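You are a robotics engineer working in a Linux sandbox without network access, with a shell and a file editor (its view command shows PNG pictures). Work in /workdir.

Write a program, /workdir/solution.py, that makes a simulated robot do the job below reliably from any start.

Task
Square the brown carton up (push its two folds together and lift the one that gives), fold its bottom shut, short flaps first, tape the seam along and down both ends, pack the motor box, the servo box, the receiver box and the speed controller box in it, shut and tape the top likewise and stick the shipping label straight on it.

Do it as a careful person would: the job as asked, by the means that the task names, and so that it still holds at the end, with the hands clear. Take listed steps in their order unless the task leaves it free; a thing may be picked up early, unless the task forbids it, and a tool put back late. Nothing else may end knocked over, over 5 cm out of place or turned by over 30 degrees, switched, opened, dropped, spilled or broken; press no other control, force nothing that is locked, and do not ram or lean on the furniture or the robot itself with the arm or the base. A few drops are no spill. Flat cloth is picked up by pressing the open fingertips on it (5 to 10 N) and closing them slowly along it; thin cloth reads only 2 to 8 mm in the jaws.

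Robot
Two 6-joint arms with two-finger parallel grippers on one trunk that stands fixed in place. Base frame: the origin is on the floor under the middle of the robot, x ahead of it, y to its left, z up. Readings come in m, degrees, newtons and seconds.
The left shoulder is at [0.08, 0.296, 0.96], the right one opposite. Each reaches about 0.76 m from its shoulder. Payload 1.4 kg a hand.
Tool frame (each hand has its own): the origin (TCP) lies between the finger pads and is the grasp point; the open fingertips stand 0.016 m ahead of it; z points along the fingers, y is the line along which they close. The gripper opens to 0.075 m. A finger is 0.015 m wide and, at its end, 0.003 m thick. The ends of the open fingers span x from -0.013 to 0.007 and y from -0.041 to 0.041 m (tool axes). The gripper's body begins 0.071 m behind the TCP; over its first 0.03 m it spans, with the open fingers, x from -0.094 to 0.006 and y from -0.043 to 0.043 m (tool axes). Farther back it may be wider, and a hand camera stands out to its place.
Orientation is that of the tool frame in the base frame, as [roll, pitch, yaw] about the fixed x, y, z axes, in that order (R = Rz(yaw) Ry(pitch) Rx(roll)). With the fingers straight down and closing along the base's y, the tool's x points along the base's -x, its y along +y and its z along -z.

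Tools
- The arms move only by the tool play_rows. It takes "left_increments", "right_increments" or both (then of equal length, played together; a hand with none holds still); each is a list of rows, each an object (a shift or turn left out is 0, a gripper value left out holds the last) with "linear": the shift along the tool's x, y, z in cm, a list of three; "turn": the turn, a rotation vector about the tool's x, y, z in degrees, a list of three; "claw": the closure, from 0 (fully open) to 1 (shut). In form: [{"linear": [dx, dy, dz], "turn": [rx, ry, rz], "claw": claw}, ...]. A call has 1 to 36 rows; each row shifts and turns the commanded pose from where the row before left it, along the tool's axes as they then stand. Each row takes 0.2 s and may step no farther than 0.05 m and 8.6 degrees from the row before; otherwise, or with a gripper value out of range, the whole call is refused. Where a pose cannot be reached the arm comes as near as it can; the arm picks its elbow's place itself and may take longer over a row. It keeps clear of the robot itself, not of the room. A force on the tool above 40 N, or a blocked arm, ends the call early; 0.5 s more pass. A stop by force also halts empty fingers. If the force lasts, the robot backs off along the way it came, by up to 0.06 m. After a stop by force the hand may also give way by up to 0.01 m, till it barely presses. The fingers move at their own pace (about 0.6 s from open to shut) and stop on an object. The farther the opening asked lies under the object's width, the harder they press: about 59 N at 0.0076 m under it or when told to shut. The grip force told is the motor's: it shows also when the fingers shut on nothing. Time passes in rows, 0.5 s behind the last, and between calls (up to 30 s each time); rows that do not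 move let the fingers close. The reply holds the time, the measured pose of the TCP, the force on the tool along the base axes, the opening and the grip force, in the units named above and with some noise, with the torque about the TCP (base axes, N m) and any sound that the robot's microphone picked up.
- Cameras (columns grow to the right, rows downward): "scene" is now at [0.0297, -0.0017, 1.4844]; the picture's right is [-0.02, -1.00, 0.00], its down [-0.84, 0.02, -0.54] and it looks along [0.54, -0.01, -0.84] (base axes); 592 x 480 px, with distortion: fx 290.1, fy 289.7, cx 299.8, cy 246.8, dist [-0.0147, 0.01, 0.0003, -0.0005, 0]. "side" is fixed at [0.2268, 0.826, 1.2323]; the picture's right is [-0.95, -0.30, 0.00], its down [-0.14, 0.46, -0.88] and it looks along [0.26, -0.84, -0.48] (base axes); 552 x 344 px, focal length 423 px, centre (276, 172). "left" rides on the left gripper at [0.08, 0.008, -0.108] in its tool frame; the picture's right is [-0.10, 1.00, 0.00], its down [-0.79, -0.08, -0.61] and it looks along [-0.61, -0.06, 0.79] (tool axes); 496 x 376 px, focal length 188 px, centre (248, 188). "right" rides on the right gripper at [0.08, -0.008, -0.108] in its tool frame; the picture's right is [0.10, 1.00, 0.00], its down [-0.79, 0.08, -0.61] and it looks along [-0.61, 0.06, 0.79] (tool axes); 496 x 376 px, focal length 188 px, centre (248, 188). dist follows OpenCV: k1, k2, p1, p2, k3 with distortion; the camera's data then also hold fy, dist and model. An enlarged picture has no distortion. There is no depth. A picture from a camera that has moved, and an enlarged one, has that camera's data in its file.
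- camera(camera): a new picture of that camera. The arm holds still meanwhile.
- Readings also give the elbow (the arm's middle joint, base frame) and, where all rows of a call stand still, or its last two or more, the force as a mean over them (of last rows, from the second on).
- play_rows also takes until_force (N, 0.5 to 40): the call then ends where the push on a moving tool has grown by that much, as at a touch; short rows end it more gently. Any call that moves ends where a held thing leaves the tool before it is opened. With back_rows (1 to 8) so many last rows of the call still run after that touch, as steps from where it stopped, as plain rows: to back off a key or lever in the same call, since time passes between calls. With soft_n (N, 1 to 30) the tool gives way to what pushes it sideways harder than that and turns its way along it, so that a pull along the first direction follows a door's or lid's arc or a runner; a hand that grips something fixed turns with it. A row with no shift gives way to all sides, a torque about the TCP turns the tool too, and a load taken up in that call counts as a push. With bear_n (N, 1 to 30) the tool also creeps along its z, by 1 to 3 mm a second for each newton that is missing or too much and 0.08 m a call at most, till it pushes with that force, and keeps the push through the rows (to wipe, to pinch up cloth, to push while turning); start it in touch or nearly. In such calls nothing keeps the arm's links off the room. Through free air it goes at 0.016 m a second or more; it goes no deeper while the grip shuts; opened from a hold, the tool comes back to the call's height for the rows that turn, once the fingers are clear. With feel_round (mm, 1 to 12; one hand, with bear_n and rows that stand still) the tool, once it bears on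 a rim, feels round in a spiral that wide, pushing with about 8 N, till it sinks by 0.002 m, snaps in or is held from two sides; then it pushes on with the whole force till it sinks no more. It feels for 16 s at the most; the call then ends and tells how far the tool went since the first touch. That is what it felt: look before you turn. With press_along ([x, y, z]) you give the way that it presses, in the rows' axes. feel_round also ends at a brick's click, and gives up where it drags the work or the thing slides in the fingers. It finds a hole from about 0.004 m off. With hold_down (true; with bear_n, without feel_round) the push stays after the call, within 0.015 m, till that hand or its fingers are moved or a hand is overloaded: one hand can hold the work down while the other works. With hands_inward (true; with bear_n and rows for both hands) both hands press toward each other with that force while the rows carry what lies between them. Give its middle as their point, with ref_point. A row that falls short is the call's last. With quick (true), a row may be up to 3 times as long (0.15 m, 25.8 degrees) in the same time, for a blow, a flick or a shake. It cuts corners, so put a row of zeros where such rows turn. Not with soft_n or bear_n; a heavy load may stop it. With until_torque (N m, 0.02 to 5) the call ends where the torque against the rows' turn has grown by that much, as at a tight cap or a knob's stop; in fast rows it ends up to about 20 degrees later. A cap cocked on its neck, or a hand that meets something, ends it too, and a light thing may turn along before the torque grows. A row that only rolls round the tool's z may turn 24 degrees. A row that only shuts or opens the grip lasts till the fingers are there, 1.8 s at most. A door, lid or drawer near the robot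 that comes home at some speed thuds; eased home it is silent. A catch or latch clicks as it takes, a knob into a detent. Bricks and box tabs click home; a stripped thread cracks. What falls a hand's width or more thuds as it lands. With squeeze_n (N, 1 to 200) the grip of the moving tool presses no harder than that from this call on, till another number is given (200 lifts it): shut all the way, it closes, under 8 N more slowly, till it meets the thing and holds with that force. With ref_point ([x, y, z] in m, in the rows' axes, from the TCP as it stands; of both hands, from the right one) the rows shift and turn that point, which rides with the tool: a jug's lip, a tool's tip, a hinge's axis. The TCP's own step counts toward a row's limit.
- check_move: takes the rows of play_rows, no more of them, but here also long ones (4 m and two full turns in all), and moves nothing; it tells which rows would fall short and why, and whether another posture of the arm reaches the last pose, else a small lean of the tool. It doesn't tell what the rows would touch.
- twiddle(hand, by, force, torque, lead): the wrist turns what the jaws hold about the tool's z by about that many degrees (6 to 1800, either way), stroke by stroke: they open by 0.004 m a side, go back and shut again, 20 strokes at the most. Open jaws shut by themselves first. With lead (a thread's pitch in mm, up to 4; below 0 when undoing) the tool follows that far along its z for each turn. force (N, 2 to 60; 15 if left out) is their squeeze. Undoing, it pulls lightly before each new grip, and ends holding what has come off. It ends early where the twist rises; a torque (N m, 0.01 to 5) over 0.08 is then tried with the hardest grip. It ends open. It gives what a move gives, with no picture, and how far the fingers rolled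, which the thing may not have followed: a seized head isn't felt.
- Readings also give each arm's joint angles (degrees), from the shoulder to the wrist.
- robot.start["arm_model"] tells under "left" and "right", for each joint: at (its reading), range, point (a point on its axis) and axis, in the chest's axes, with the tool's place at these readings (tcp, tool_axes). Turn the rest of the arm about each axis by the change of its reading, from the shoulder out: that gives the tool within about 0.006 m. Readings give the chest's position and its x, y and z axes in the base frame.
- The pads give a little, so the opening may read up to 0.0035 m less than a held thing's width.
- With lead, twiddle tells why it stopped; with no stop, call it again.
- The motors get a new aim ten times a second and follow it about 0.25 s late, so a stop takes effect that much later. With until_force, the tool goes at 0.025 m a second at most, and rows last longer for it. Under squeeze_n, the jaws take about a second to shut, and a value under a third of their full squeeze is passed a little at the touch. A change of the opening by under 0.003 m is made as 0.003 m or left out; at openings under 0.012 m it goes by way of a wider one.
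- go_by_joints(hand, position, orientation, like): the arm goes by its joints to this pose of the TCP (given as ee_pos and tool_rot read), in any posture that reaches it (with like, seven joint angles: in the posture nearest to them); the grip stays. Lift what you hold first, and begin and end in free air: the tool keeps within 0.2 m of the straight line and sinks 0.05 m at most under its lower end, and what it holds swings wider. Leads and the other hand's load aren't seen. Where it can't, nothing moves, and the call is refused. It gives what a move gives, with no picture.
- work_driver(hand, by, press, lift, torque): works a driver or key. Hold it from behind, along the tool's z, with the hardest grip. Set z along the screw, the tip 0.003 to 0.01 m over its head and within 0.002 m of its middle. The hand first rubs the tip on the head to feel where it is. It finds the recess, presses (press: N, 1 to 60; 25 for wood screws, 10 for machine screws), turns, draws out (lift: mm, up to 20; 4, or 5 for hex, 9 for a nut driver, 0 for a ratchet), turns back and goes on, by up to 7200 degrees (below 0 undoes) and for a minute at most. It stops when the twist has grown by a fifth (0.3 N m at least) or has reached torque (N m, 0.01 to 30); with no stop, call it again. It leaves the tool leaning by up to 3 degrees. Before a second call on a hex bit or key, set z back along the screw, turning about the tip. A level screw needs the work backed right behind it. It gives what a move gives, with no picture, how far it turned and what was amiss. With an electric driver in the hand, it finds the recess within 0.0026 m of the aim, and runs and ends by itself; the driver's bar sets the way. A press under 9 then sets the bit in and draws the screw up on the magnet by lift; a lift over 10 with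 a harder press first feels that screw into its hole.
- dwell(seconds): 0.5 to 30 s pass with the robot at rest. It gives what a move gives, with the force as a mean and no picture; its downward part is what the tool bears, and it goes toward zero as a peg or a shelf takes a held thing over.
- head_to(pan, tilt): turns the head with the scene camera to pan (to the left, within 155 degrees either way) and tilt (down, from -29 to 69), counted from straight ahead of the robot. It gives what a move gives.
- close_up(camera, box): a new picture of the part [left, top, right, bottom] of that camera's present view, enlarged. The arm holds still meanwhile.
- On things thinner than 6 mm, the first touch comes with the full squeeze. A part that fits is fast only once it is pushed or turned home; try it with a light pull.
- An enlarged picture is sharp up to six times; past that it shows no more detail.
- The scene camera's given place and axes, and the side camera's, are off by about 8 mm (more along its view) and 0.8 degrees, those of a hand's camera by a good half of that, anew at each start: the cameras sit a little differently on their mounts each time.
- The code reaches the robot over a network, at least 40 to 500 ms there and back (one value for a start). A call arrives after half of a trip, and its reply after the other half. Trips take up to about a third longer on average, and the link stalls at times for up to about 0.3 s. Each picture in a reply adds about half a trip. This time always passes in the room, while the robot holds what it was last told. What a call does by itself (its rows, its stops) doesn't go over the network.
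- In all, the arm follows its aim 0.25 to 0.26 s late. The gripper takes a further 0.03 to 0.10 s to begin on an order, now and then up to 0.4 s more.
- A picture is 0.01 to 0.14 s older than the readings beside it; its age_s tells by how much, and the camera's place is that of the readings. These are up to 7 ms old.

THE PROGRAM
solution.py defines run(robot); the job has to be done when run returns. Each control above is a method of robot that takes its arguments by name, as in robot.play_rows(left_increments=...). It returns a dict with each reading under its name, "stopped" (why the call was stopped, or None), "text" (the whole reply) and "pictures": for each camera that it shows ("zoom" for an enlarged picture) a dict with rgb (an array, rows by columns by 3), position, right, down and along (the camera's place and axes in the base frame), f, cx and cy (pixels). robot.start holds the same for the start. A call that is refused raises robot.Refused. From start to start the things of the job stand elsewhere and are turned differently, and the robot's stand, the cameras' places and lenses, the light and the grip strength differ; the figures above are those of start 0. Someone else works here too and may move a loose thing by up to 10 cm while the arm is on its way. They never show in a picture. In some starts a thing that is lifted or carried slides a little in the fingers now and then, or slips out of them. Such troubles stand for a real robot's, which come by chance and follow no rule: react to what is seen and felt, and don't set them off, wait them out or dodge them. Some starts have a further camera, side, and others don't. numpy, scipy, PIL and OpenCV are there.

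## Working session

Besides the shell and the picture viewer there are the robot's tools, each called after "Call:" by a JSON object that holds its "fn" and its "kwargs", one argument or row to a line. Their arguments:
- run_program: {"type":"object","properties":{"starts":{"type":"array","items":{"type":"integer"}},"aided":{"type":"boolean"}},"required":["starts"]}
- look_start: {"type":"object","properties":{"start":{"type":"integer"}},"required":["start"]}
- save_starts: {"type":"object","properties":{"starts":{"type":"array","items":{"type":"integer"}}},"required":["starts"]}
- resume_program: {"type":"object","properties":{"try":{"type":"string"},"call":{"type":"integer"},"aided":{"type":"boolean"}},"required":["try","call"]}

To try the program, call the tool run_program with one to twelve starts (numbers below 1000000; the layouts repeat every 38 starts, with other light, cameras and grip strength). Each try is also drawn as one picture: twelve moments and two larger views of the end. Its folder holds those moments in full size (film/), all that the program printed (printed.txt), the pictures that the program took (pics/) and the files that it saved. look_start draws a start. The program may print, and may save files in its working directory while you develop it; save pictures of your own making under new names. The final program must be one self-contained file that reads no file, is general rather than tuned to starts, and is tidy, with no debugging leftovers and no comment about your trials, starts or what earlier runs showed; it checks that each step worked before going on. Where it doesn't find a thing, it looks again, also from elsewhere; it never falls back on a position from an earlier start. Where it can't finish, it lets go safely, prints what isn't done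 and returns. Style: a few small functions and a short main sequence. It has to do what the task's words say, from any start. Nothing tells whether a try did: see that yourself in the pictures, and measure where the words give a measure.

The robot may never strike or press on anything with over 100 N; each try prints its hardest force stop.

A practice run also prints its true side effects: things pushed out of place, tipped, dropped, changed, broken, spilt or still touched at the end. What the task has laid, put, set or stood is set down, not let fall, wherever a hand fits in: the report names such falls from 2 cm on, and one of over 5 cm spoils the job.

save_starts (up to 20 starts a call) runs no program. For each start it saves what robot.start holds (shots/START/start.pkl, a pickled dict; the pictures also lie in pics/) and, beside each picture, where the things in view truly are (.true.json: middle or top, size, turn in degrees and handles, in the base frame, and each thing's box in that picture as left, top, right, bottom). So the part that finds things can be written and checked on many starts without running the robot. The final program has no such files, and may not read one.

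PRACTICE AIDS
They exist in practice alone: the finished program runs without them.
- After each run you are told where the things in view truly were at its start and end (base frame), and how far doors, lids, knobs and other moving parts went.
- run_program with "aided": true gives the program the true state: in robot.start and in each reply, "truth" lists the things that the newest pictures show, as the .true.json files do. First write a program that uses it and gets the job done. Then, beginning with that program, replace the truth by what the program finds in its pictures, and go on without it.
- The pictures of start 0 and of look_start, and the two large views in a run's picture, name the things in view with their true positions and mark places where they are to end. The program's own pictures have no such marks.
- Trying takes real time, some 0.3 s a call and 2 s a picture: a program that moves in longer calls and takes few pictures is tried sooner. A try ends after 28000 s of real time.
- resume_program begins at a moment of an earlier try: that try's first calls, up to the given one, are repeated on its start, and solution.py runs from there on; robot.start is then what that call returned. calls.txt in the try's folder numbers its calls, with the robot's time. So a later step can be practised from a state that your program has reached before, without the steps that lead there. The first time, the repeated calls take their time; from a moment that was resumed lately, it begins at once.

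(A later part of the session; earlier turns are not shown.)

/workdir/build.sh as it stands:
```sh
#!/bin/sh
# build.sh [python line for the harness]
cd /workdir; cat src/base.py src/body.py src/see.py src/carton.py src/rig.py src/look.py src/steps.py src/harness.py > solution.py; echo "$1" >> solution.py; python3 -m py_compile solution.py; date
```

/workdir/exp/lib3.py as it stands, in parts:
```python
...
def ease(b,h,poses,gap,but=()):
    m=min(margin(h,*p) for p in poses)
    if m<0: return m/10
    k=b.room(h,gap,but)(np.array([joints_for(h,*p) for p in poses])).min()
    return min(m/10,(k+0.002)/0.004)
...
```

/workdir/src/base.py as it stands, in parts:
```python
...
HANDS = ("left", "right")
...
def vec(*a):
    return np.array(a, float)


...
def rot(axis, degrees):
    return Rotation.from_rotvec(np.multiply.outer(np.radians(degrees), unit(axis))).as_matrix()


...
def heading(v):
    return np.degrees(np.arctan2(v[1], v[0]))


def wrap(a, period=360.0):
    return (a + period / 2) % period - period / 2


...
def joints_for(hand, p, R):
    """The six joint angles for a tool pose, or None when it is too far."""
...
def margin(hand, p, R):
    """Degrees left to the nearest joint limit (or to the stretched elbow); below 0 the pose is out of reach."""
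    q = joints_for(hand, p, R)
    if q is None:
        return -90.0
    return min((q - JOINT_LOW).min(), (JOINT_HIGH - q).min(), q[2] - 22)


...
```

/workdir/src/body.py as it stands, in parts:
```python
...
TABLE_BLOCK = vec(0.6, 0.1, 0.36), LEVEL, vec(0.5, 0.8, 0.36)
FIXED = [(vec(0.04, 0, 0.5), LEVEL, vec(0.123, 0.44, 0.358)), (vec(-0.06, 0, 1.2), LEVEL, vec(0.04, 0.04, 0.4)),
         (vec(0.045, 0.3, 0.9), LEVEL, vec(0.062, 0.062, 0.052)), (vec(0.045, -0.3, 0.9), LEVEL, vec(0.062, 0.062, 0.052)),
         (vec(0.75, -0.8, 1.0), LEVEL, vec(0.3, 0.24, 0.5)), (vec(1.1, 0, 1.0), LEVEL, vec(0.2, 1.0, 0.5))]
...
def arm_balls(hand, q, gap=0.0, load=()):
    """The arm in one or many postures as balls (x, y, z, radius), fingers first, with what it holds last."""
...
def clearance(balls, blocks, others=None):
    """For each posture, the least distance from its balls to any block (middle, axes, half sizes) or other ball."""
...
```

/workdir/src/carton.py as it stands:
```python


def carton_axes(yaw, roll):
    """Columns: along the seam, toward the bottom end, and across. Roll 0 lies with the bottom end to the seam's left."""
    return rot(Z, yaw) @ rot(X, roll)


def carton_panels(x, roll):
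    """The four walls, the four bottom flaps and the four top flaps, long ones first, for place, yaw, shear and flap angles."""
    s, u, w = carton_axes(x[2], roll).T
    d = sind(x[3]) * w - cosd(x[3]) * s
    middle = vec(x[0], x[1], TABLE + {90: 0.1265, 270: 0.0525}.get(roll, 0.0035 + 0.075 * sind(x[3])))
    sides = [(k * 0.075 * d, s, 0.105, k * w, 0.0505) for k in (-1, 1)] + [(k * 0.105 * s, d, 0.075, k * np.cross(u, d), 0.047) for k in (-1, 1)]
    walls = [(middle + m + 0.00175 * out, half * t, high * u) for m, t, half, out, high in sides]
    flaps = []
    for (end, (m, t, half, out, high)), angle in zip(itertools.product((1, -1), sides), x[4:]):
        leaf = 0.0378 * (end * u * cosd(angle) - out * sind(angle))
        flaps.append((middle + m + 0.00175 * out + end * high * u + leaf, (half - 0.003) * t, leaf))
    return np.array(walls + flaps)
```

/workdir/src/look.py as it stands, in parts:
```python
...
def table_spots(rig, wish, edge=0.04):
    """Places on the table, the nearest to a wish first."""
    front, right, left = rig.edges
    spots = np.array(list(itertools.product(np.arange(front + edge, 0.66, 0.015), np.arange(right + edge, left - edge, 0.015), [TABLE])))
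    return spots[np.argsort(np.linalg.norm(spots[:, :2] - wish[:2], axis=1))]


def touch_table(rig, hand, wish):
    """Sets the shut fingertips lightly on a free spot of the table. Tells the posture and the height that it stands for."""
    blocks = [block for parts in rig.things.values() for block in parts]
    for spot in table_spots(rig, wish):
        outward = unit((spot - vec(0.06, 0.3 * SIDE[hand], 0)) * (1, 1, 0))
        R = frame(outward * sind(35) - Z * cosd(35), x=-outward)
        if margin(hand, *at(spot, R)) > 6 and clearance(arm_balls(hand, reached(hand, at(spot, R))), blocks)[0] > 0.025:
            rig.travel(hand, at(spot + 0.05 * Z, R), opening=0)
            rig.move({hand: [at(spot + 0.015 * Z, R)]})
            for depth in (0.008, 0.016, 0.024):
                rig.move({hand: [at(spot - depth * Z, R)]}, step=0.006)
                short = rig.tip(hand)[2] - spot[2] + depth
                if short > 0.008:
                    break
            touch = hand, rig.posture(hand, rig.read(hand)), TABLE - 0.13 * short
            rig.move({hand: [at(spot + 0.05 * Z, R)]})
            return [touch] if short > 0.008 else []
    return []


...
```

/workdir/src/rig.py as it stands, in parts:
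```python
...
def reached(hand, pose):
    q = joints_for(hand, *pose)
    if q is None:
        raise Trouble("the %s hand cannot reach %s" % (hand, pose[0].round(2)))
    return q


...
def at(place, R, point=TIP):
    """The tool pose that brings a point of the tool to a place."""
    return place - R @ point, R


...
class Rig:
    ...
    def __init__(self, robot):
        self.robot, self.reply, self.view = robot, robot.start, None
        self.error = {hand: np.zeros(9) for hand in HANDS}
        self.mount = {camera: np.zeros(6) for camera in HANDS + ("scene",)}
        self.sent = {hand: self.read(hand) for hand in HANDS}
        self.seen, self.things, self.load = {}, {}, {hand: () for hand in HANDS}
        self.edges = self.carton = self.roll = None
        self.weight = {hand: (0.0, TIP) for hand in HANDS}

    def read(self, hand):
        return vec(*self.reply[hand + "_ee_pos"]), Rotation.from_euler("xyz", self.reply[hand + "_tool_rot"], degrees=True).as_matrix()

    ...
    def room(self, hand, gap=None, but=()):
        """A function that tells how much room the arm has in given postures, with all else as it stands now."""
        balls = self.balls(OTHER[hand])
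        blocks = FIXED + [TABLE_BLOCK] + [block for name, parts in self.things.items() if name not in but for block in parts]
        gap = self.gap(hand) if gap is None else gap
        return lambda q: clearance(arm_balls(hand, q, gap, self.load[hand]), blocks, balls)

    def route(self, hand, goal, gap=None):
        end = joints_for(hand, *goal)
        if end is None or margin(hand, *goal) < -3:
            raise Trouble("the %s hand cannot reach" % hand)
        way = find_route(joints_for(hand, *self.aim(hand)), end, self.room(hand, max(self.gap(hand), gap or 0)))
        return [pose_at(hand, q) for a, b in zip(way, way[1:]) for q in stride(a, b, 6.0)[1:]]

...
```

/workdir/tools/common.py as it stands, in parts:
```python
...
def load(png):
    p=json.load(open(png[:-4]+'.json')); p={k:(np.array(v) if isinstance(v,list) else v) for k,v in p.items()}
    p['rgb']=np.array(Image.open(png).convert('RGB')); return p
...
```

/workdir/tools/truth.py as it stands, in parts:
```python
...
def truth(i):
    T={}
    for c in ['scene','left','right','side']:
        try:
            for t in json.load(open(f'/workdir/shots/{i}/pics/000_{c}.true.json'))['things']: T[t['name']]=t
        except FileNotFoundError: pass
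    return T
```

```bash
cd /workdir; python3 - <<'E'
s=open('src/look.py').read()
s=s.replace('''    blocks = [block for parts in rig.things.values() for block in parts]
    for spot in table_spots(rig, wish):''','''    for spot in table_spots(rig, wish):''').replace("x=-outward)\n        if margin(hand, *at(spot, R)) > 6 and clearance(arm_balls(hand, reached(hand, at(spot, R))), blocks)[0] > 0.025:","x=outward)\n        if rig.ease(hand, [at(spot, R)], 0, [\"table\"]) > 0.025:")
open('src/look.py','w').write(s)
s=open('src/rig.py').read()
s=s.replace("blocks = FIXED + [TABLE_BLOCK] + [block","blocks = FIXED + [block").replace("self.seen, self.things, self.load = {}, {}, ","self.seen, self.things, self.load = {}, {\"table\": [TABLE_BLOCK]}, ")
s=s.replace('''    def route(self''','''    def ease(self, hand, poses, gap=None, but=()):
        """The least room that the arm has in these poses, a degree to a joint's limit counting as 4 mm."""
        spare = min(margin(hand, *pose) for pose in poses) * 0.004
        return spare if spare < 0 else min(spare, self.room(hand, gap, but)(np.array([joints_for(hand, *pose) for pose in poses])).min())

    def route(self''')
open('src/rig.py','w').write(s)
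E
./build.sh "H.verbose=False"
```

```text
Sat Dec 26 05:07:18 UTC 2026
```

Call:
{"fn": "run_program", "kwargs": {
  "starts": [15,0,9,29],
  "aided": true
}}

```text
start 15: the program ran to its end; ended at 155 s after 68 calls; force stops 0; side effects: none; picture: runs/074_start15/film.png
truly, at the start (base frame, m): brown carton middle [0.373, 0.127, 0.722], turned -94.0 degrees; motor box middle [0.569, -0.27, 0.739], turned -101.0 degrees; brown carton inside top [0.328, 0.13, 0.798], turned -94.0 degrees; servo box middle [0.447, -0.374, 0.735], turned 75.0 degrees; receiver box middle [0.429, -0.224, 0.732], turned 34.0 degrees; speed controller box middle [0.54, -0.132, 0.734], turned -75.0 degrees; shipping label middle [0.555, 0.377, 0.795], turned -91.0 degrees; brown carton left wall middle [0.375, 0.157, 0.728], turned to 2.0 degrees (shut 90.0, open 0.0); brown carton left bottom flap middle [0.29, 0.162, 0.728], turned to 0.0 degrees (shut 90.0, open 0.0); brown carton front bottom flap middle [0.284, 0.133, 0.722], turned to 0.0 degrees (shut 90.0, open 0.0); brown carton left top flap middle [0.46, 0.152, 0.728], turned to 0.0 degrees (shut 90.0, open 0.0); brown carton front top flap middle [0.462, 0.122, 0.722], turned to 0.0 degrees (shut 90.0, open 0.0); brown carton back wall middle [0.364, -0.022, 0.731], turned to 178.0 degrees (shut 90.0, open 0.0); brown carton back bottom flap middle [0.275, -0.017, 0.731], turned to 0.0 degrees (shut 90.0, open 0.0); brown carton back top flap middle [0.452, -0.028, 0.731], turned to 0.0 degrees (shut 90.0, open 0.0); brown carton right wall middle [0.362, -0.053, 0.724], turned to 2.0 degrees (shut 90.0, open 0.0)
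truly, at the end (base frame, m): brown carton middle [0.373, 0.127, 0.722], turned -94.0 degrees; motor box middle [0.569, -0.27, 0.739], turned -101.0 degrees; brown carton inside top [0.328, 0.13, 0.798], turned -94.0 degrees; servo box middle [0.447, -0.374, 0.735], turned 75.0 degrees; receiver box middle [0.429, -0.224, 0.732], turned 34.0 degrees; speed controller box middle [0.54, -0.132, 0.734], turned -75.0 degrees; shipping label middle [0.555, 0.377, 0.795], turned -91.0 degrees; hexacopter third motor middle [0.462, -0.719, 1.048], turned to -0.0 degrees (shut 0.0, open 360.0)
truly, parts that move: brown carton left wall turns from 90 (shut) to 0 (open) degrees: 2 at the start, 2 to 2 on the way, 2 at the end; brown carton left bottom flap turns from 90 (shut) to 0 (open) degrees: 0 at the start, 0 to 0 on the way, 0 at the end; brown carton front bottom flap turns from 90 (shut) to 0 (open) degrees: 0 at the start, 0 to 0 on the way, 0 at the end; brown carton left top flap turns from 90 (shut) to 0 (open) degrees: 0 at the start, 0 to 0 on the way, 0 at the end; brown carton front top flap turns from 90 (shut) to 0 (open) degrees: 0 at the start, 0 to 0 on the way, 0 at the end; brown carton back wall turns from 90 (shut) to 0 (open) degrees: 178 at the start, 178 to 178 on the way, 178 at the end; brown carton back bottom flap turns from 90 (shut) to 0 (open) degrees: 0 at the start, 0 to 0 on the way, 0 at the end; brown carton back top flap turns from 90 (shut) to 0 (open) degrees: 0 at the start, 0 to 0 on the way, 0 at the end
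== 1 calibrate done: call 68, clock 136, cpu 26

start 0: the program ran to its end; ended at 136 s after 68 calls; force stops 0; side effects: none; picture: runs/074_start0/film.png
truly, at the start (base frame, m): brown carton middle [0.41, 0.22, 0.722], turned -4.0 degrees; motor box middle [0.406, 0.032, 0.739], turned -177.0 degrees; brown carton inside top [0.407, 0.175, 0.798], turned -4.0 degrees; servo box middle [0.434, -0.137, 0.735], turned -73.0 degrees; receiver box middle [0.612, -0.155, 0.732], turned -17.0 degrees; speed controller box middle [0.387, -0.302, 0.734], turned 140.0 degrees; shipping label middle [0.557, 0.403, 0.795], turned -95.0 degrees; brown carton left wall middle [0.38, 0.222, 0.728], turned to 2.0 degrees (shut 90.0, open 0.0); brown carton left top flap middle [0.387, 0.307, 0.728], turned to 0.0 degrees (shut 90.0, open 0.0); brown carton left bottom flap middle [0.374, 0.137, 0.728], turned to 0.0 degrees (shut 90.0, open 0.0); hexacopter third motor middle [0.462, -0.669, 1.048], turned to -0.0 degrees (shut 0.0, open 360.0); brown carton front top flap middle [0.417, 0.308, 0.722], turned to 0.0 degrees (shut 90.0, open 0.0); brown carton front bottom flap middle [0.404, 0.131, 0.722], turned to 0.0 degrees (shut 90.0, open 0.0); brown carton back wall middle [0.56, 0.208, 0.731], turned to 178.0 degrees (shut 90.0, open 0.0); brown carton back top flap middle [0.567, 0.297, 0.731], turned to 0.0 degrees (shut 90.0, open 0.0); brown carton back bottom flap middle [0.553, 0.12, 0.731], turned to 0.0 degrees (shut 90.0, open 0.0)
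truly, at the end (base frame, m): brown carton middle [0.41, 0.22, 0.722], turned -4.0 degrees; motor box middle [0.406, 0.032, 0.739], turned -177.0 degrees; brown carton inside top [0.407, 0.175, 0.798], turned -4.0 degrees; servo box middle [0.434, -0.137, 0.735], turned -73.0 degrees; receiver box middle [0.612, -0.155, 0.732], turned -17.0 degrees; speed controller box middle [0.387, -0.302, 0.734], turned 140.0 degrees; shipping label middle [0.557, 0.403, 0.795], turned -95.0 degrees; hexacopter third motor middle [0.462, -0.669, 1.048], turned to -0.0 degrees (shut 0.0, open 360.0)
truly, parts that move: brown carton left wall turns from 90 (shut) to 0 (open) degrees: 2 at the start, 2 to 2 on the way, 2 at the end; brown carton left top flap turns from 90 (shut) to 0 (open) degrees: 0 at the start, 0 to 0 on the way, 0 at the end; brown carton left bottom flap turns from 90 (shut) to 0 (open) degrees: 0 at the start, 0 to 0 on the way, 0 at the end; hexacopter third motor turns from 0 (shut) to 360 (open) degrees: -0 at the start, -0 to -0 on the way, -0 at the end; brown carton front top flap turns from 90 (shut) to 0 (open) degrees: 0 at the start, 0 to 0 on the way, 0 at the end; brown carton front bottom flap turns from 90 (shut) to 0 (open) degrees: 0 at the start, 0 to 0 on the way, 0 at the end; brown carton back wall turns from 90 (shut) to 0 (open) degrees: 178 at the start, 178 to 178 on the way, 178 at the end; brown carton back top flap turns from 90 (shut) to 0 (open) degrees: 0 at the start, 0 to 0 on the way, 0 at the end
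== 1 calibrate done: call 68, clock 120, cpu 26

start 9: the program ran to its end; ended at 140 s after 68 calls; force stops 0; side effects: none; picture: runs/074_start9/film.png
truly, at the start (base frame, m): motor box middle [0.361, -0.326, 0.739], turned -53.0 degrees; brown carton inside top [0.358, 0.104, 0.798], turned -69.0 degrees; servo box middle [0.357, -0.216, 0.735], turned 59.0 degrees; receiver box middle [0.514, -0.197, 0.732], turned 80.0 degrees; speed controller box middle [0.62, 0.133, 0.734], turned -2.0 degrees; shipping label middle [0.581, 0.342, 0.795], turned -70.0 degrees; brown carton left bottom flap middle [0.31, 0.118, 0.728], turned to 0.0 degrees (shut 90.0, open 0.0); brown carton front bottom flap middle [0.317, 0.088, 0.722], turned to 0.0 degrees (shut 90.0, open 0.0); brown carton left wall middle [0.389, 0.148, 0.728], turned to 2.0 degrees (shut 90.0, open 0.0); brown carton back bottom flap middle [0.37, -0.052, 0.731], turned to 0.0 degrees (shut 90.0, open 0.0); brown carton right bottom flap middle [0.385, -0.079, 0.724], turned to -0.0 degrees (shut 90.0, open 0.0); brown carton left top flap middle [0.469, 0.178, 0.728], turned to 0.0 degrees (shut 90.0, open 0.0); brown carton front top flap middle [0.483, 0.151, 0.722], turned to 0.0 degrees (shut 90.0, open 0.0); brown carton back wall middle [0.453, -0.02, 0.731], turned to 178.0 degrees (shut 90.0, open 0.0); brown carton right wall middle [0.464, -0.049, 0.724], turned to 2.0 degrees (shut 90.0, open 0.0); brown carton back top flap middle [0.536, 0.011, 0.731], turned to 0.0 degrees (shut 90.0, open 0.0)
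truly, at the end (base frame, m): motor box middle [0.361, -0.326, 0.739], turned -53.0 degrees; brown carton inside top [0.358, 0.104, 0.798], turned -69.0 degrees; servo box middle [0.357, -0.216, 0.735], turned 59.0 degrees; receiver box middle [0.514, -0.197, 0.732], turned 80.0 degrees; speed controller box middle [0.62, 0.133, 0.734], turned -2.0 degrees; shipping label middle [0.581, 0.342, 0.795], turned -70.0 degrees; hexacopter third motor middle [0.462, -0.719, 1.048], turned to -0.0 degrees (shut 0.0, open 360.0)
truly, parts that move: brown carton left bottom flap turns from 90 (shut) to 0 (open) degrees: 0 at the start, 0 to 0 on the way, 0 at the end; brown carton front bottom flap turns from 90 (shut) to 0 (open) degrees: 0 at the start, 0 to 0 on the way, 0 at the end; brown carton left wall turns from 90 (shut) to 0 (open) degrees: 2 at the start, 2 to 2 on the way, 2 at the end; brown carton back bottom flap turns from 90 (shut) to 0 (open) degrees: 0 at the start, 0 to 0 on the way, 0 at the end; brown carton right bottom flap turns from 90 (shut) to 0 (open) degrees: -0 at the start, -0 to -0 on the way, -0 at the end; brown carton left top flap turns from 90 (shut) to 0 (open) degrees: 0 at the start, 0 to 0 on the way, 0 at the end; brown carton front top flap turns from 90 (shut) to 0 (open) degrees: 0 at the start, 0 to 0 on the way, 0 at the end; brown carton back wall turns from 90 (shut) to 0 (open) degrees: 178 at the start, 178 to 178 on the way, 178 at the end
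== 1 calibrate done: call 68, clock 123, cpu 26

start 29: the program ran to its end; ended at 139 s after 68 calls; force stops 0; side effects: none; picture: runs/074_start29/film.png
truly, at the start (base frame, m): brown carton middle [0.475, 0.235, 0.722], turned -90.0 degrees; motor box middle [0.482, -0.206, 0.739], turned -13.0 degrees; brown carton inside top [0.43, 0.235, 0.798], turned -90.0 degrees; servo box middle [0.423, -0.097, 0.735], turned -47.0 degrees; receiver box middle [0.584, -0.14, 0.732], turned -150.0 degrees; speed controller box middle [0.658, 0.162, 0.734], turned -105.0 degrees; shipping label middle [0.61, 0.43, 0.795], turned -90.0 degrees; brown carton left bottom flap middle [0.39, 0.265, 0.728], turned to 0.0 degrees (shut 90.0, open 0.0); brown carton front bottom flap middle [0.386, 0.235, 0.722], turned to 0.0 degrees (shut 90.0, open 0.0); brown carton left wall middle [0.475, 0.265, 0.728], turned to 2.0 degrees (shut 90.0, open 0.0); brown carton back bottom flap middle [0.386, 0.085, 0.731], turned to 0.0 degrees (shut 90.0, open 0.0); brown carton right bottom flap middle [0.39, 0.055, 0.724], turned to -0.0 degrees (shut 90.0, open 0.0); brown carton left top flap middle [0.56, 0.265, 0.728], turned to 0.0 degrees (shut 90.0, open 0.0); brown carton back wall middle [0.475, 0.085, 0.731], turned to 178.0 degrees (shut 90.0, open 0.0); brown carton front top flap middle [0.564, 0.235, 0.722], turned to 0.0 degrees (shut 90.0, open 0.0); brown carton right wall middle [0.475, 0.055, 0.724], turned to 2.0 degrees (shut 90.0, open 0.0)
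truly, at the end (base frame, m): brown carton middle [0.475, 0.235, 0.722], turned -90.0 degrees; motor box middle [0.482, -0.206, 0.739], turned -13.0 degrees; brown carton inside top [0.43, 0.235, 0.798], turned -90.0 degrees; servo box middle [0.423, -0.097, 0.735], turned -47.0 degrees; receiver box middle [0.584, -0.14, 0.732], turned -150.0 degrees; speed controller box middle [0.658, 0.162, 0.734], turned -105.0 degrees; shipping label middle [0.61, 0.43, 0.795], turned -90.0 degrees
truly, parts that move: brown carton left bottom flap turns from 90 (shut) to 0 (open) degrees: 0 at the start, 0 to 0 on the way, 0 at the end; brown carton front bottom flap turns from 90 (shut) to 0 (open) degrees: 0 at the start, 0 to 0 on the way, 0 at the end; brown carton left wall turns from 90 (shut) to 0 (open) degrees: 2 at the start, 2 to 2 on the way, 2 at the end; brown carton back bottom flap turns from 90 (shut) to 0 (open) degrees: 0 at the start, 0 to 0 on the way, 0 at the end; brown carton right bottom flap turns from 90 (shut) to 0 (open) degrees: -0 at the start, -0 to -0 on the way, -0 at the end; brown carton left top flap turns from 90 (shut) to 0 (open) degrees: 0 at the start, 0 to 0 on the way, 0 at the end; brown carton back wall turns from 90 (shut) to 0 (open) degrees: 178 at the start, 178 to 178 on the way, 178 at the end; brown carton front top flap turns from 90 (shut) to 0 (open) degrees: 0 at the start, 0 to 0 on the way, 0 at the end
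== 1 calibrate done: call 68, clock 122, cpu 27
```

```bash
cd /workdir; sed -i 's/Z \* cosd(35), x=outward)/Z * cosd(35), x=-outward)/' src/look.py; cat >> tools/common.py <<'E'
exec(open('/workdir/src/look.py').read())
def album(run):
    A,L=pickle.load(open(glob.glob('/workdir/runs/%s*/album.pkl'%run)[0],'rb'))
    for a in A: a['pic']['rgb']=cv2.imdecode(a['pic']['rgb'],1)[...,::-1].copy(); a['pic']['shown']=cv2.imdecode(a['pic']['shown'],0)
    return A,L
def snap(run,k): return pickle.load(open(glob.glob('/workdir/runs/%s*/snap%02d.pkl'%(run,k))[0],'rb'))
np.set_printoptions(legacy='1.25')
E
cat > tools/t2.py <<'E'
exec(open('/workdir/tools/common.py').read())
for run in sorted(glob.glob('runs/%s_*'%sys.argv[1])):
    run=run[5:]; A,L=album(run); S=snap(run,1); r=S['rig']; T=S['truth']; T.update(truth(int(run.split('start')[1])))
    print(run,len(L['sightings']),len(L['touches']),'edges',np.round(r['edges'],3),'scene',r['mount']['scene'].round(1),[r['mount'][h].round(1) for h in HANDS],[r['error'][h].round(1) for h in HANDS])
    out=[]
    for n,f in r['seen'].items():
        t=T.get({'tape gun': 'red tape gun', 'label': 'shipping label'}.get(n,n)); p=f[0]-(f[1]@vec(0.1415,-0.0505,0) if n=='tape gun' else 0)
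        if t: out.append((n[:5],(1000*(p-t['centre'])).round().astype(int).tolist(),round(wrap(heading(f[1][:,0])-t['yaw']-90*(n=='label'),180))))
    c=T.get('brown carton'); print('   ',out,c and ((r['carton'][:2]-(vec(*c['centre'])+0.075*rot(Z,c['yaw'])@X)[:2])*1000).round(),c and round(wrap(r['carton'][2]-c['yaw']-180)))
E
python3 tools/t2.py 074; ./build.sh "H.verbose=False"
```

```text
074_start0 23 0 edges [ 0.24  -0.44   0.784] scene [-0.2  0.6 -0.3  7.6  3.5 -8.8] [array([ 0. , -0. , -0.1, -2.6,  0.9,  3. ]), array([-0.1,  0.1,  0. ,  4.4,  1.2, -2.1])] [array([ 0.1, -1.3,  0.5,  1.8, -0.4,  1. , -4.2, -3.5,  4.9]), array([ 0.7, -0.6,  0.2,  1.9,  3. ,  2.3, -8.2, -2.6,  9.2])]
    [('label', [-13, -8, 0], 0), ('motor', [-16, -6, 0], 0), ('servo', [-17, -7, 0], -1), ('recei', [-13, -13, 0], -6), ('speed', [-18, -8, 0], 0)] [-13.  -9.] -1
074_start15 24 0 edges [ 0.252 -0.48   0.764] scene [-0.5  0.7  0.5  9.2  2.9 -0.8] [array([ 0.2,  0. , -0.3, -0.9, -0.2,  4.6]), array([ 0. ,  0. , -0.1,  4.8,  0.7, -4.6])] [array([ 0.5, -0.8, -0. , -1.6,  1.8, -1.2, -7.4, -4.3,  0.4]), array([-0.2, -0.9,  0.1, -1.1,  0.2,  1.2, -6.8, -0.9,  1. ])]
    [('label', [-7, -6, 0], -1), ('motor', [-4, -1, 0], -89), ('servo', [-6, 2, 0], 0), ('recei', [-6, 0, 0], 0), ('speed', [-8, -1, 0], -1)] [-4. -2.] 0
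074_start29 24 0 edges [ 0.288 -0.42   0.788] scene [-0.2  1.9  0.1  3.3 -1.9 13.7] [array([ 0.1,  0.1, -0.3, -2.7,  3. ,  8.5]), array([-0.1, -0.1, -0. , -2.3,  2.4, -0.5])] [array([ -0.1,  -0.8,   0.6,   3.7,  -0.3,   2.1,   6.3,   3. , -10.8]), array([  0.5,  -0.6,   0.1,  -2. ,   0.9,   1.6, -16.5,   0.3,  -7.9])]
    [('label', [-28, -8, 0], 0), ('motor', [-20, 8, 0], -90), ('servo', [-19, 2, 0], -1), ('recei', [-28, 7, 0], -1), ('speed', [-29, 0, 0], 0)] [-24.  -3.] 0
074_start9 24 0 edges [ 0.244 -0.476  0.704] scene [ 0.5  1.4 -0.4  7.  -0.6  7.7] [array([-0. , -0. , -0.1, -3.3,  3.4,  2.7]), array([ 0. , -0. , -0.4, -3.6,  6.5,  4.7])] [array([-0.3, -0.8,  0.8, -0.9, -0.8,  2.1, -6.3, -0.7, -6.3]), array([ 0.2, -0.6,  0.5, -0.2,  1. , -2.3, -5.2,  1.7, -6. ])]
    [('label', [-21, -11, 0], 0), ('motor', [-12, 3, 0], -89), ('servo', [-14, 1, 0], 0), ('recei', [-19, 2, 0], -1), ('speed', [-21, -5, 0], 0)] [-13.  -5.] 0
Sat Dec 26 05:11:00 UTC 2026
```

Call:
{"fn": "run_program", "kwargs": {
  "starts": [15,0,9,29,22,35],
  "aided": true
}}

```text
start 15: the program ran to its end; ended at 206 s after 89 calls; force stops 2, the hardest at 44 N; side effects: none; picture: runs/075_start15/film.png
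truly, at the start (base frame, m): brown carton middle [0.373, 0.127, 0.722], turned -94.0 degrees; motor box middle [0.569, -0.27, 0.739], turned -101.0 degrees; brown carton inside top [0.328, 0.13, 0.798], turned -94.0 degrees; servo box middle [0.447, -0.374, 0.735], turned 75.0 degrees; receiver box middle [0.429, -0.224, 0.732], turned 34.0 degrees; speed controller box middle [0.54, -0.132, 0.734], turned -75.0 degrees; shipping label middle [0.555, 0.377, 0.795], turned -91.0 degrees; brown carton left wall middle [0.375, 0.157, 0.728], turned to 2.0 degrees (shut 90.0, open 0.0); brown carton left bottom flap middle [0.29, 0.162, 0.728], turned to 0.0 degrees (shut 90.0, open 0.0); brown carton front bottom flap middle [0.284, 0.133, 0.722], turned to 0.0 degrees (shut 90.0, open 0.0); brown carton left top flap middle [0.46, 0.152, 0.728], turned to 0.0 degrees (shut 90.0, open 0.0); brown carton front top flap middle [0.462, 0.122, 0.722], turned to 0.0 degrees (shut 90.0, open 0.0); brown carton back wall middle [0.364, -0.022, 0.731], turned to 178.0 degrees (shut 90.0, open 0.0); brown carton back bottom flap middle [0.275, -0.017, 0.731], turned to 0.0 degrees (shut 90.0, open 0.0); brown carton back top flap middle [0.452, -0.028, 0.731], turned to 0.0 degrees (shut 90.0, open 0.0); brown carton right wall middle [0.362, -0.053, 0.724], turned to 2.0 degrees (shut 90.0, open 0.0)
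truly, at the end (base frame, m): brown carton middle [0.373, 0.127, 0.722], turned -94.0 degrees; motor box middle [0.569, -0.27, 0.739], turned -101.0 degrees; brown carton inside top [0.328, 0.13, 0.798], turned -94.0 degrees; servo box middle [0.447, -0.374, 0.735], turned 75.0 degrees; receiver box middle [0.429, -0.224, 0.732], turned 34.0 degrees; speed controller box middle [0.54, -0.132, 0.734], turned -75.0 degrees; shipping label middle [0.555, 0.377, 0.795], turned -91.0 degrees; hexacopter third motor middle [0.462, -0.719, 1.048], turned to -0.0 degrees (shut 0.0, open 360.0)
truly, parts that move: brown carton left wall turns from 90 (shut) to 0 (open) degrees: 2 at the start, 2 to 2 on the way, 2 at the end; brown carton left bottom flap turns from 90 (shut) to 0 (open) degrees: 0 at the start, 0 to 0 on the way, 0 at the end; brown carton front bottom flap turns from 90 (shut) to 0 (open) degrees: 0 at the start, 0 to 0 on the way, 0 at the end; brown carton left top flap turns from 90 (shut) to 0 (open) degrees: 0 at the start, 0 to 0 on the way, 0 at the end; brown carton front top flap turns from 90 (shut) to 0 (open) degrees: 0 at the start, 0 to 0 on the way, 0 at the end; brown carton back wall turns from 90 (shut) to 0 (open) degrees: 178 at the start, 178 to 178 on the way, 178 at the end; brown carton back bottom flap turns from 90 (shut) to 0 (open) degrees: 0 at the start, 0 to 0 on the way, 0 at the end; brown carton back top flap turns from 90 (shut) to 0 (open) degrees: 0 at the start, 0 to 0 on the way, 0 at the end
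   #67 calibrate stopped in row 4 (left hand): the force on the tool passed its limit at 40 N (the readings are from after the stop); the commanded pose is now the measured one ['stopped in row 4 (left hand): the force on the tool passed its limit at 40 N (the readings are from after the stop); the commanded pose is now the mea']
   #77 calibrate stopped in row 4 (right hand): the force on the tool passed its limit at 44 N (the readings are from after the stop); the commanded pose is now the measured one ['stopped in row 4 (right hand): the force on the tool passed its limit at 44 N (the readings are from after the stop); the commanded pose is now the me']
== 1 calibrate done: call 89, clock 202, cpu 28

start 0: the program ran to its end; ended at 183 s after 87 calls; force stops 2, the hardest at 50 N; side effects: none; picture: runs/075_start0/film.png
truly, at the start (base frame, m): brown carton middle [0.41, 0.22, 0.722], turned -4.0 degrees; motor box middle [0.406, 0.032, 0.739], turned -177.0 degrees; brown carton inside top [0.407, 0.175, 0.798], turned -4.0 degrees; servo box middle [0.434, -0.137, 0.735], turned -73.0 degrees; receiver box middle [0.612, -0.155, 0.732], turned -17.0 degrees; speed controller box middle [0.387, -0.302, 0.734], turned 140.0 degrees; shipping label middle [0.557, 0.403, 0.795], turned -95.0 degrees; brown carton left wall middle [0.38, 0.222, 0.728], turned to 2.0 degrees (shut 90.0, open 0.0); brown carton left top flap middle [0.387, 0.307, 0.728], turned to 0.0 degrees (shut 90.0, open 0.0); brown carton left bottom flap middle [0.374, 0.137, 0.728], turned to 0.0 degrees (shut 90.0, open 0.0); hexacopter third motor middle [0.462, -0.669, 1.048], turned to -0.0 degrees (shut 0.0, open 360.0); brown carton front top flap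 middle [0.417, 0.308, 0.722], turned to 0.0 degrees (shut 90.0, open 0.0); brown carton front bottom flap middle [0.404, 0.131, 0.722], turned to 0.0 degrees (shut 90.0, open 0.0); brown carton back wall middle [0.56, 0.208, 0.731], turned to 178.0 degrees (shut 90.0, open 0.0); brown carton back top flap middle [0.567, 0.297, 0.731], turned to 0.0 degrees (shut 90.0, open 0.0); brown carton back bottom flap middle [0.553, 0.12, 0.731], turned to 0.0 degrees (shut 90.0, open 0.0)
truly, at the end (base frame, m): brown carton middle [0.41, 0.22, 0.722], turned -4.0 degrees; motor box middle [0.406, 0.032, 0.739], turned -177.0 degrees; brown carton inside top [0.407, 0.175, 0.798], turned -4.0 degrees; servo box middle [0.434, -0.137, 0.735], turned -73.0 degrees; receiver box middle [0.612, -0.155, 0.732], turned -17.0 degrees; speed controller box middle [0.387, -0.302, 0.734], turned 140.0 degrees; shipping label middle [0.557, 0.403, 0.795], turned -95.0 degrees; hexacopter third motor middle [0.462, -0.669, 1.048], turned to -0.0 degrees (shut 0.0, open 360.0)
truly, parts that move: brown carton left wall turns from 90 (shut) to 0 (open) degrees: 2 at the start, 2 to 2 on the way, 2 at the end; brown carton left top flap turns from 90 (shut) to 0 (open) degrees: 0 at the start, 0 to 0 on the way, 0 at the end; brown carton left bottom flap turns from 90 (shut) to 0 (open) degrees: 0 at the start, 0 to 0 on the way, 0 at the end; hexacopter third motor turns from 0 (shut) to 360 (open) degrees: -0 at the start, -0 to -0 on the way, -0 at the end; brown carton front top flap turns from 90 (shut) to 0 (open) degrees: 0 at the start, 0 to 0 on the way, 0 at the end; brown carton front bottom flap turns from 90 (shut) to 0 (open) degrees: 0 at the start, 0 to 0 on the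 way, 0 at the end; brown carton back wall turns from 90 (shut) to 0 (open) degrees: 178 at the start, 178 to 178 on the way, 178 at the end; brown carton back top flap turns from 90 (shut) to 0 (open) degrees: 0 at the start, 0 to 0 on the way, 0 at the end
   #67 calibrate stopped in row 4 (left hand): the force on the tool passed its limit at 46 N (the readings are from after the stop); the commanded pose is now the measured one ['stopped in row 4 (left hand): the force on the tool passed its limit at 46 N (the readings are from after the stop); the commanded pose is now the mea']
   #76 calibrate stopped in row 3 (right hand): the force on the tool passed its limit at 50 N (the readings are from after the stop); the commanded pose is now the measured one ['stopped in row 3 (right hand): the force on the tool passed its limit at 50 N (the readings are from after the stop); the commanded pose is now the me']
== 1 calibrate done: call 87, clock 181, cpu 28

start 9: the program ran to its end; ended at 195 s after 93 calls; force stops 3, the hardest at 56 N; side effects: none; picture: runs/075_start9/film.png
truly, at the start (base frame, m): motor box middle [0.361, -0.326, 0.739], turned -53.0 degrees; brown carton inside top [0.358, 0.104, 0.798], turned -69.0 degrees; servo box middle [0.357, -0.216, 0.735], turned 59.0 degrees; receiver box middle [0.514, -0.197, 0.732], turned 80.0 degrees; speed controller box middle [0.62, 0.133, 0.734], turned -2.0 degrees; shipping label middle [0.581, 0.342, 0.795], turned -70.0 degrees; brown carton left bottom flap middle [0.31, 0.118, 0.728], turned to 0.0 degrees (shut 90.0, open 0.0); brown carton front bottom flap middle [0.317, 0.088, 0.722], turned to 0.0 degrees (shut 90.0, open 0.0); brown carton left wall middle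 [0.389, 0.148, 0.728], turned to 2.0 degrees (shut 90.0, open 0.0); brown carton back bottom flap middle [0.37, -0.052, 0.731], turned to 0.0 degrees (shut 90.0, open 0.0); brown carton right bottom flap middle [0.385, -0.079, 0.724], turned to -0.0 degrees (shut 90.0, open 0.0); brown carton left top flap middle [0.469, 0.178, 0.728], turned to 0.0 degrees (shut 90.0, open 0.0); brown carton front top flap middle [0.483, 0.151, 0.722], turned to 0.0 degrees (shut 90.0, open 0.0); brown carton back wall middle [0.453, -0.02, 0.731], turned to 178.0 degrees (shut 90.0, open 0.0); brown carton right wall middle [0.464, -0.049, 0.724], turned to 2.0 degrees (shut 90.0, open 0.0); brown carton back top flap middle [0.536, 0.011, 0.731], turned to 0.0 degrees (shut 90.0, open 0.0)
truly, at the end (base frame, m): motor box middle [0.361, -0.326, 0.739], turned -53.0 degrees; brown carton inside top [0.358, 0.104, 0.798], turned -69.0 degrees; servo box middle [0.357, -0.216, 0.735], turned 59.0 degrees; receiver box middle [0.514, -0.197, 0.732], turned 80.0 degrees; speed controller box middle [0.62, 0.133, 0.734], turned -2.0 degrees; shipping label middle [0.581, 0.342, 0.795], turned -70.0 degrees; hexacopter third motor middle [0.462, -0.719, 1.048], turned to -0.0 degrees (shut 0.0, open 360.0)
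truly, parts that move: brown carton left bottom flap turns from 90 (shut) to 0 (open) degrees: 0 at the start, 0 to 0 on the way, 0 at the end; brown carton front bottom flap turns from 90 (shut) to 0 (open) degrees: 0 at the start, 0 to 0 on the way, 0 at the end; brown carton left wall turns from 90 (shut) to 0 (open) degrees: 2 at the start, 2 to 2 on the way, 2 at the end; brown carton back bottom flap turns from 90 (shut) to 0 (open) degrees: 0 at the start, 0 to 0 on the way, 0 at the end; brown carton right bottom flap turns from 90 (shut) to 0 (open) degrees: -0 at the start, -0 to -0 on the way, -0 at the end; brown carton left top flap turns from 90 (shut) to 0 (open) degrees: 0 at the start, 0 to 0 on the way, 0 at the end; brown carton front top flap turns from 90 (shut) to 0 (open) degrees: 0 at the start, 0 to 0 on the way, 0 at the end; brown carton back wall turns from 90 (shut) to 0 (open) degrees: 178 at the start, 178 to 178 on the way, 178 at the end
   #67 calibrate stopped in row 4 (left hand): the force on the tool passed its limit at 40 N (the readings are from after the stop); the commanded pose is now the measured one ['stopped in row 4 (left hand): the force on the tool passed its limit at 40 N (the readings are from after the stop); the commanded pose is now the mea']
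   #68 calibrate stopped in row 2 (left hand): the force on the tool passed its limit at 56 N (the readings are from after the stop); the commanded pose is now the measured one ['stopped in row 2 (left hand): the force on the tool passed its limit at 56 N (the readings are from after the stop); the commanded pose is now the mea']
   #80 calibrate stopped in row 2 (right hand): the force on the tool passed its limit at 45 N (the readings are from after the stop); the commanded pose is now the measured one ['stopped in row 2 (right hand): the force on the tool passed its limit at 45 N (the readings are from after the stop); the commanded pose is now the me']
== 1 calibrate done: call 93, clock 192, cpu 29

start 29: the program ran to its end; ended at 195 s after 94 calls; force stops 3, the hardest at 60 N; side effects: none; picture: runs/075_start29/film.png
truly, at the start (base frame, m): brown carton middle [0.475, 0.235, 0.722], turned -90.0 degrees; motor box middle [0.482, -0.206, 0.739], turned -13.0 degrees; brown carton inside top [0.43, 0.235, 0.798], turned -90.0 degrees; servo box middle [0.423, -0.097, 0.735], turned -47.0 degrees; receiver box middle [0.584, -0.14, 0.732], turned -150.0 degrees; speed controller box middle [0.658, 0.162, 0.734], turned -105.0 degrees; shipping label middle [0.61, 0.43, 0.795], turned -90.0 degrees; brown carton left bottom flap middle [0.39, 0.265, 0.728], turned to 0.0 degrees (shut 90.0, open 0.0); brown carton front bottom flap middle [0.386, 0.235, 0.722], turned to 0.0 degrees (shut 90.0, open 0.0); brown carton left wall middle [0.475, 0.265, 0.728], turned to 2.0 degrees (shut 90.0, open 0.0); brown carton back bottom flap middle [0.386, 0.085, 0.731], turned to 0.0 degrees (shut 90.0, open 0.0); brown carton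 right bottom flap middle [0.39, 0.055, 0.724], turned to -0.0 degrees (shut 90.0, open 0.0); brown carton left top flap middle [0.56, 0.265, 0.728], turned to 0.0 degrees (shut 90.0, open 0.0); brown carton back wall middle [0.475, 0.085, 0.731], turned to 178.0 degrees (shut 90.0, open 0.0); brown carton front top flap middle [0.564, 0.235, 0.722], turned to 0.0 degrees (shut 90.0, open 0.0); brown carton right wall middle [0.475, 0.055, 0.724], turned to 2.0 degrees (shut 90.0, open 0.0)
truly, at the end (base frame, m): brown carton middle [0.475, 0.235, 0.722], turned -90.0 degrees; motor box middle [0.482, -0.206, 0.739], turned -13.0 degrees; brown carton inside top [0.43, 0.235, 0.798], turned -90.0 degrees; servo box middle [0.423, -0.097, 0.735], turned -47.0 degrees; receiver box middle [0.584, -0.14, 0.732], turned -150.0 degrees; speed controller box middle [0.658, 0.162, 0.734], turned -105.0 degrees; shipping label middle [0.61, 0.43, 0.795], turned -90.0 degrees; hexacopter third motor middle [0.512, -0.669, 1.048], turned to -0.0 degrees (shut 0.0, open 360.0)
truly, parts that move: brown carton left bottom flap turns from 90 (shut) to 0 (open) degrees: 0 at the start, 0 to 0 on the way, 0 at the end; brown carton front bottom flap turns from 90 (shut) to 0 (open) degrees: 0 at the start, 0 to 0 on the way, 0 at the end; brown carton left wall turns from 90 (shut) to 0 (open) degrees: 2 at the start, 2 to 2 on the way, 2 at the end; brown carton back bottom flap turns from 90 (shut) to 0 (open) degrees: 0 at the start, 0 to 0 on the way, 0 at the end; brown carton right bottom flap turns from 90 (shut) to 0 (open) degrees: -0 at the start, -0 to -0 on the way, -0 at the end; brown carton left top flap turns from 90 (shut) to 0 (open) degrees: 0 at the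 start, 0 to 0 on the way, 0 at the end; brown carton back wall turns from 90 (shut) to 0 (open) degrees: 178 at the start, 178 to 178 on the way, 178 at the end; brown carton front top flap turns from 90 (shut) to 0 (open) degrees: 0 at the start, 0 to 0 on the way, 0 at the end
   #68 calibrate stopped in row 2 (left hand): the force on the tool passed its limit at 52 N (the readings are from after the stop); the commanded pose is now the measured one ['stopped in row 2 (left hand): the force on the tool passed its limit at 52 N (the readings are from after the stop); the commanded pose is now the mea']
   #69 calibrate stopped in row 2 (left hand): the force on the tool passed its limit at 60 N (the readings are from after the stop); the commanded pose is now the measured one ['stopped in row 2 (left hand): the force on the tool passed its limit at 60 N (the readings are from after the stop); the commanded pose is now the mea']
   #81 calibrate stopped in row 2 (right hand): the force on the tool passed its limit at 46 N (the readings are from after the stop); the commanded pose is now the measured one ['stopped in row 2 (right hand): the force on the tool passed its limit at 46 N (the readings are from after the stop); the commanded pose is now the me']
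== 1 calibrate done: call 94, clock 193, cpu 30

start 22: the program ran to its end; ended at 223 s after 93 calls; force stops 2, the hardest at 49 N; side effects: none; picture: runs/075_start22/film.png
truly, at the start (base frame, m): motor box middle [0.41, -0.378, 0.739], turned 68.0 degrees; brown carton inside top [0.457, 0.159, 0.798], turned -98.0 degrees; servo box middle [0.549, -0.306, 0.735], turned 40.0 degrees; receiver box middle [0.392, -0.283, 0.732], turned -147.0 degrees; speed controller box middle [0.395, -0.175, 0.734], turned -170.0 degrees; shipping label middle [0.639, 0.317, 0.795], turned -92.0 degrees; brown carton right bottom flap middle [0.392, -0.014, 0.724], turned to -0.0 degrees (shut 90.0, open 0.0); brown carton back bottom flap middle [0.392, 0.017, 0.731], turned to 0.0 degrees (shut 90.0, open 0.0); brown carton right wall middle [0.476, -0.025, 0.724], turned to 2.0 degrees (shut 90.0, open 0.0); brown carton back wall middle [0.48, 0.005, 0.731], turned to 178.0 degrees (shut 90.0, open 0.0); brown carton right top flap middle [0.561, -0.037, 0.724], turned to -0.0 degrees (shut 90.0, open 0.0); brown carton back top flap middle [0.568, -0.007, 0.731], turned to 0.0 degrees (shut 90.0, open 0.0); brown carton front bottom flap middle [0.413, 0.165, 0.722], turned to 0.0 degrees (shut 90.0, open 0.0); brown carton left bottom flap middle [0.421, 0.195, 0.728], turned to 0.0 degrees (shut 90.0, open 0.0); red tape gun middle [0.571, 0.482, 0.749], turned 8.0 degrees; brown carton left wall middle [0.505, 0.183, 0.728], turned to 2.0 degrees (shut 90.0, open 0.0)
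truly, at the end (base frame, m): motor box middle [0.41, -0.378, 0.739], turned 68.0 degrees; brown carton inside top [0.457, 0.159, 0.798], turned -98.0 degrees; servo box middle [0.549, -0.306, 0.735], turned 40.0 degrees; receiver box middle [0.392, -0.283, 0.732], turned -147.0 degrees; speed controller box middle [0.395, -0.175, 0.734], turned -170.0 degrees; shipping label middle [0.639, 0.317, 0.795], turned -92.0 degrees
truly, parts that move: brown carton right bottom flap turns from 90 (shut) to 0 (open) degrees: -0 at the start, -0 to -0 on the way, -0 at the end; brown carton back bottom flap turns from 90 (shut) to 0 (open) degrees: 0 at the start, 0 to 0 on the way, 0 at the end; brown carton right wall turns from 90 (shut) to 0 (open) degrees: 2 at the start, 2 to 2 on the way, 2 at the end; brown carton back wall turns from 90 (shut) to 0 (open) degrees: 178 at the start, 178 to 178 on the way, 178 at the end; brown carton right top flap turns from 90 (shut) to 0 (open) degrees: -0 at the start, -0 to -0 on the way, -0 at the end; brown carton back top flap turns from 90 (shut) to 0 (open) degrees: 0 at the start, 0 to 0 on the way, 0 at the end; brown carton front bottom flap turns from 90 (shut) to 0 (open) degrees: 0 at the start, 0 to 0 on the way, 0 at the end; brown carton left bottom flap turns from 90 (shut) to 0 (open) degrees: 0 at the start, 0 to 0 on the way, 0 at the end
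   #68 calibrate stopped in row 2 (left hand): the force on the tool passed its limit at 44 N (the readings are from after the stop); the commanded pose is now the measured one ['stopped in row 2 (left hand): the force on the tool passed its limit at 44 N (the readings are from after the stop); the commanded pose is now the mea']
   #80 calibrate stopped in row 2 (right hand): the force on the tool passed its limit at 49 N (the readings are from after the stop); the commanded pose is now the measured one ['stopped in row 2 (right hand): the force on the tool passed its limit at 49 N (the readings are from after the stop); the commanded pose is now the me']
== 1 calibrate done: call 93, clock 218, cpu 29

start 35: the program ran to its end; ended at 189 s after 90 calls; force stops 3, the hardest at 45 N; side effects: none; picture: runs/075_start35/film.png
truly, at the start (base frame, m): brown carton middle [0.475, 0.235, 0.722], turned -90.0 degrees; motor box middle [0.338, -0.217, 0.739], turned 102.0 degrees; brown carton inside top [0.43, 0.235, 0.798], turned -90.0 degrees; servo box middle [0.642, -0.065, 0.735], turned 142.0 degrees; receiver box middle [0.544, -0.205, 0.732], turned -90.0 degrees; speed controller box middle [0.515, -0.11, 0.734], turned 2.0 degrees; shipping label middle [0.61, 0.43, 0.795], turned -90.0 degrees; hexacopter third motor middle [0.512, -0.669, 1.048], turned to -0.0 degrees (shut 0.0, open 360.0); brown carton left bottom flap middle [0.39, 0.265, 0.728], turned to 0.0 degrees (shut 90.0, open 0.0); brown carton front bottom flap middle [0.386, 0.235, 0.722], turned to 0.0 degrees (shut 90.0, open 0.0); brown carton left wall middle [0.475, 0.265, 0.728], turned to 2.0 degrees (shut 90.0, open 0.0); brown carton back bottom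 flap middle [0.386, 0.085, 0.731], turned to 0.0 degrees (shut 90.0, open 0.0); brown carton right bottom flap middle [0.39, 0.055, 0.724], turned to -0.0 degrees (shut 90.0, open 0.0); brown carton back wall middle [0.475, 0.085, 0.731], turned to 178.0 degrees (shut 90.0, open 0.0); brown carton left top flap middle [0.56, 0.265, 0.728], turned to 0.0 degrees (shut 90.0, open 0.0); brown carton right wall middle [0.475, 0.055, 0.724], turned to 2.0 degrees (shut 90.0, open 0.0)
truly, at the end (base frame, m): brown carton middle [0.475, 0.235, 0.722], turned -90.0 degrees; motor box middle [0.338, -0.217, 0.739], turned 102.0 degrees; brown carton inside top [0.43, 0.235, 0.798], turned -90.0 degrees; servo box middle [0.642, -0.065, 0.735], turned 142.0 degrees; receiver box middle [0.544, -0.205, 0.732], turned -90.0 degrees; speed controller box middle [0.515, -0.11, 0.734], turned 2.0 degrees; shipping label middle [0.61, 0.43, 0.795], turned -90.0 degrees
truly, parts that move: hexacopter third motor turns from 0 (shut) to 360 (open) degrees: -0 at the start, -0 to -0 on the way, -0 at the end; brown carton left bottom flap turns from 90 (shut) to 0 (open) degrees: 0 at the start, 0 to 0 on the way, 0 at the end; brown carton front bottom flap turns from 90 (shut) to 0 (open) degrees: 0 at the start, 0 to 0 on the way, 0 at the end; brown carton left wall turns from 90 (shut) to 0 (open) degrees: 2 at the start, 2 to 2 on the way, 2 at the end; brown carton back bottom flap turns from 90 (shut) to 0 (open) degrees: 0 at the start, 0 to 0 on the way, 0 at the end; brown carton right bottom flap turns from 90 (shut) to 0 (open) degrees: -0 at the start, -0 to -0 on the way, -0 at the end; brown carton back wall turns from 90 (shut) to 0 (open) degrees: 178 at the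 start, 178 to 178 on the way, 178 at the end; brown carton left top flap turns from 90 (shut) to 0 (open) degrees: 0 at the start, 0 to 0 on the way, 0 at the end
   #67 calibrate stopped in row 4 (left hand): the force on the tool passed its limit at 43 N (the readings are from after the stop); the commanded pose is now the measured one ['stopped in row 4 (left hand): the force on the tool passed its limit at 43 N (the readings are from after the stop); the commanded pose is now the mea']
   #78 calibrate stopped in row 4 (right hand): the force on the tool passed its limit at 40 N (the readings are from after the stop); the commanded pose is now the measured one ['stopped in row 4 (right hand): the force on the tool passed its limit at 40 N (the readings are from after the stop); the commanded pose is now the me']
   #79 calibrate stopped in row 3 (right hand): the force on the tool passed its limit at 45 N (the readings are from after the stop); the commanded pose is now the measured one ['stopped in row 3 (right hand): the force on the tool passed its limit at 45 N (the readings are from after the stop); the commanded pose is now the me']
== 1 calibrate done: call 90, clock 186, cpu 28
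```

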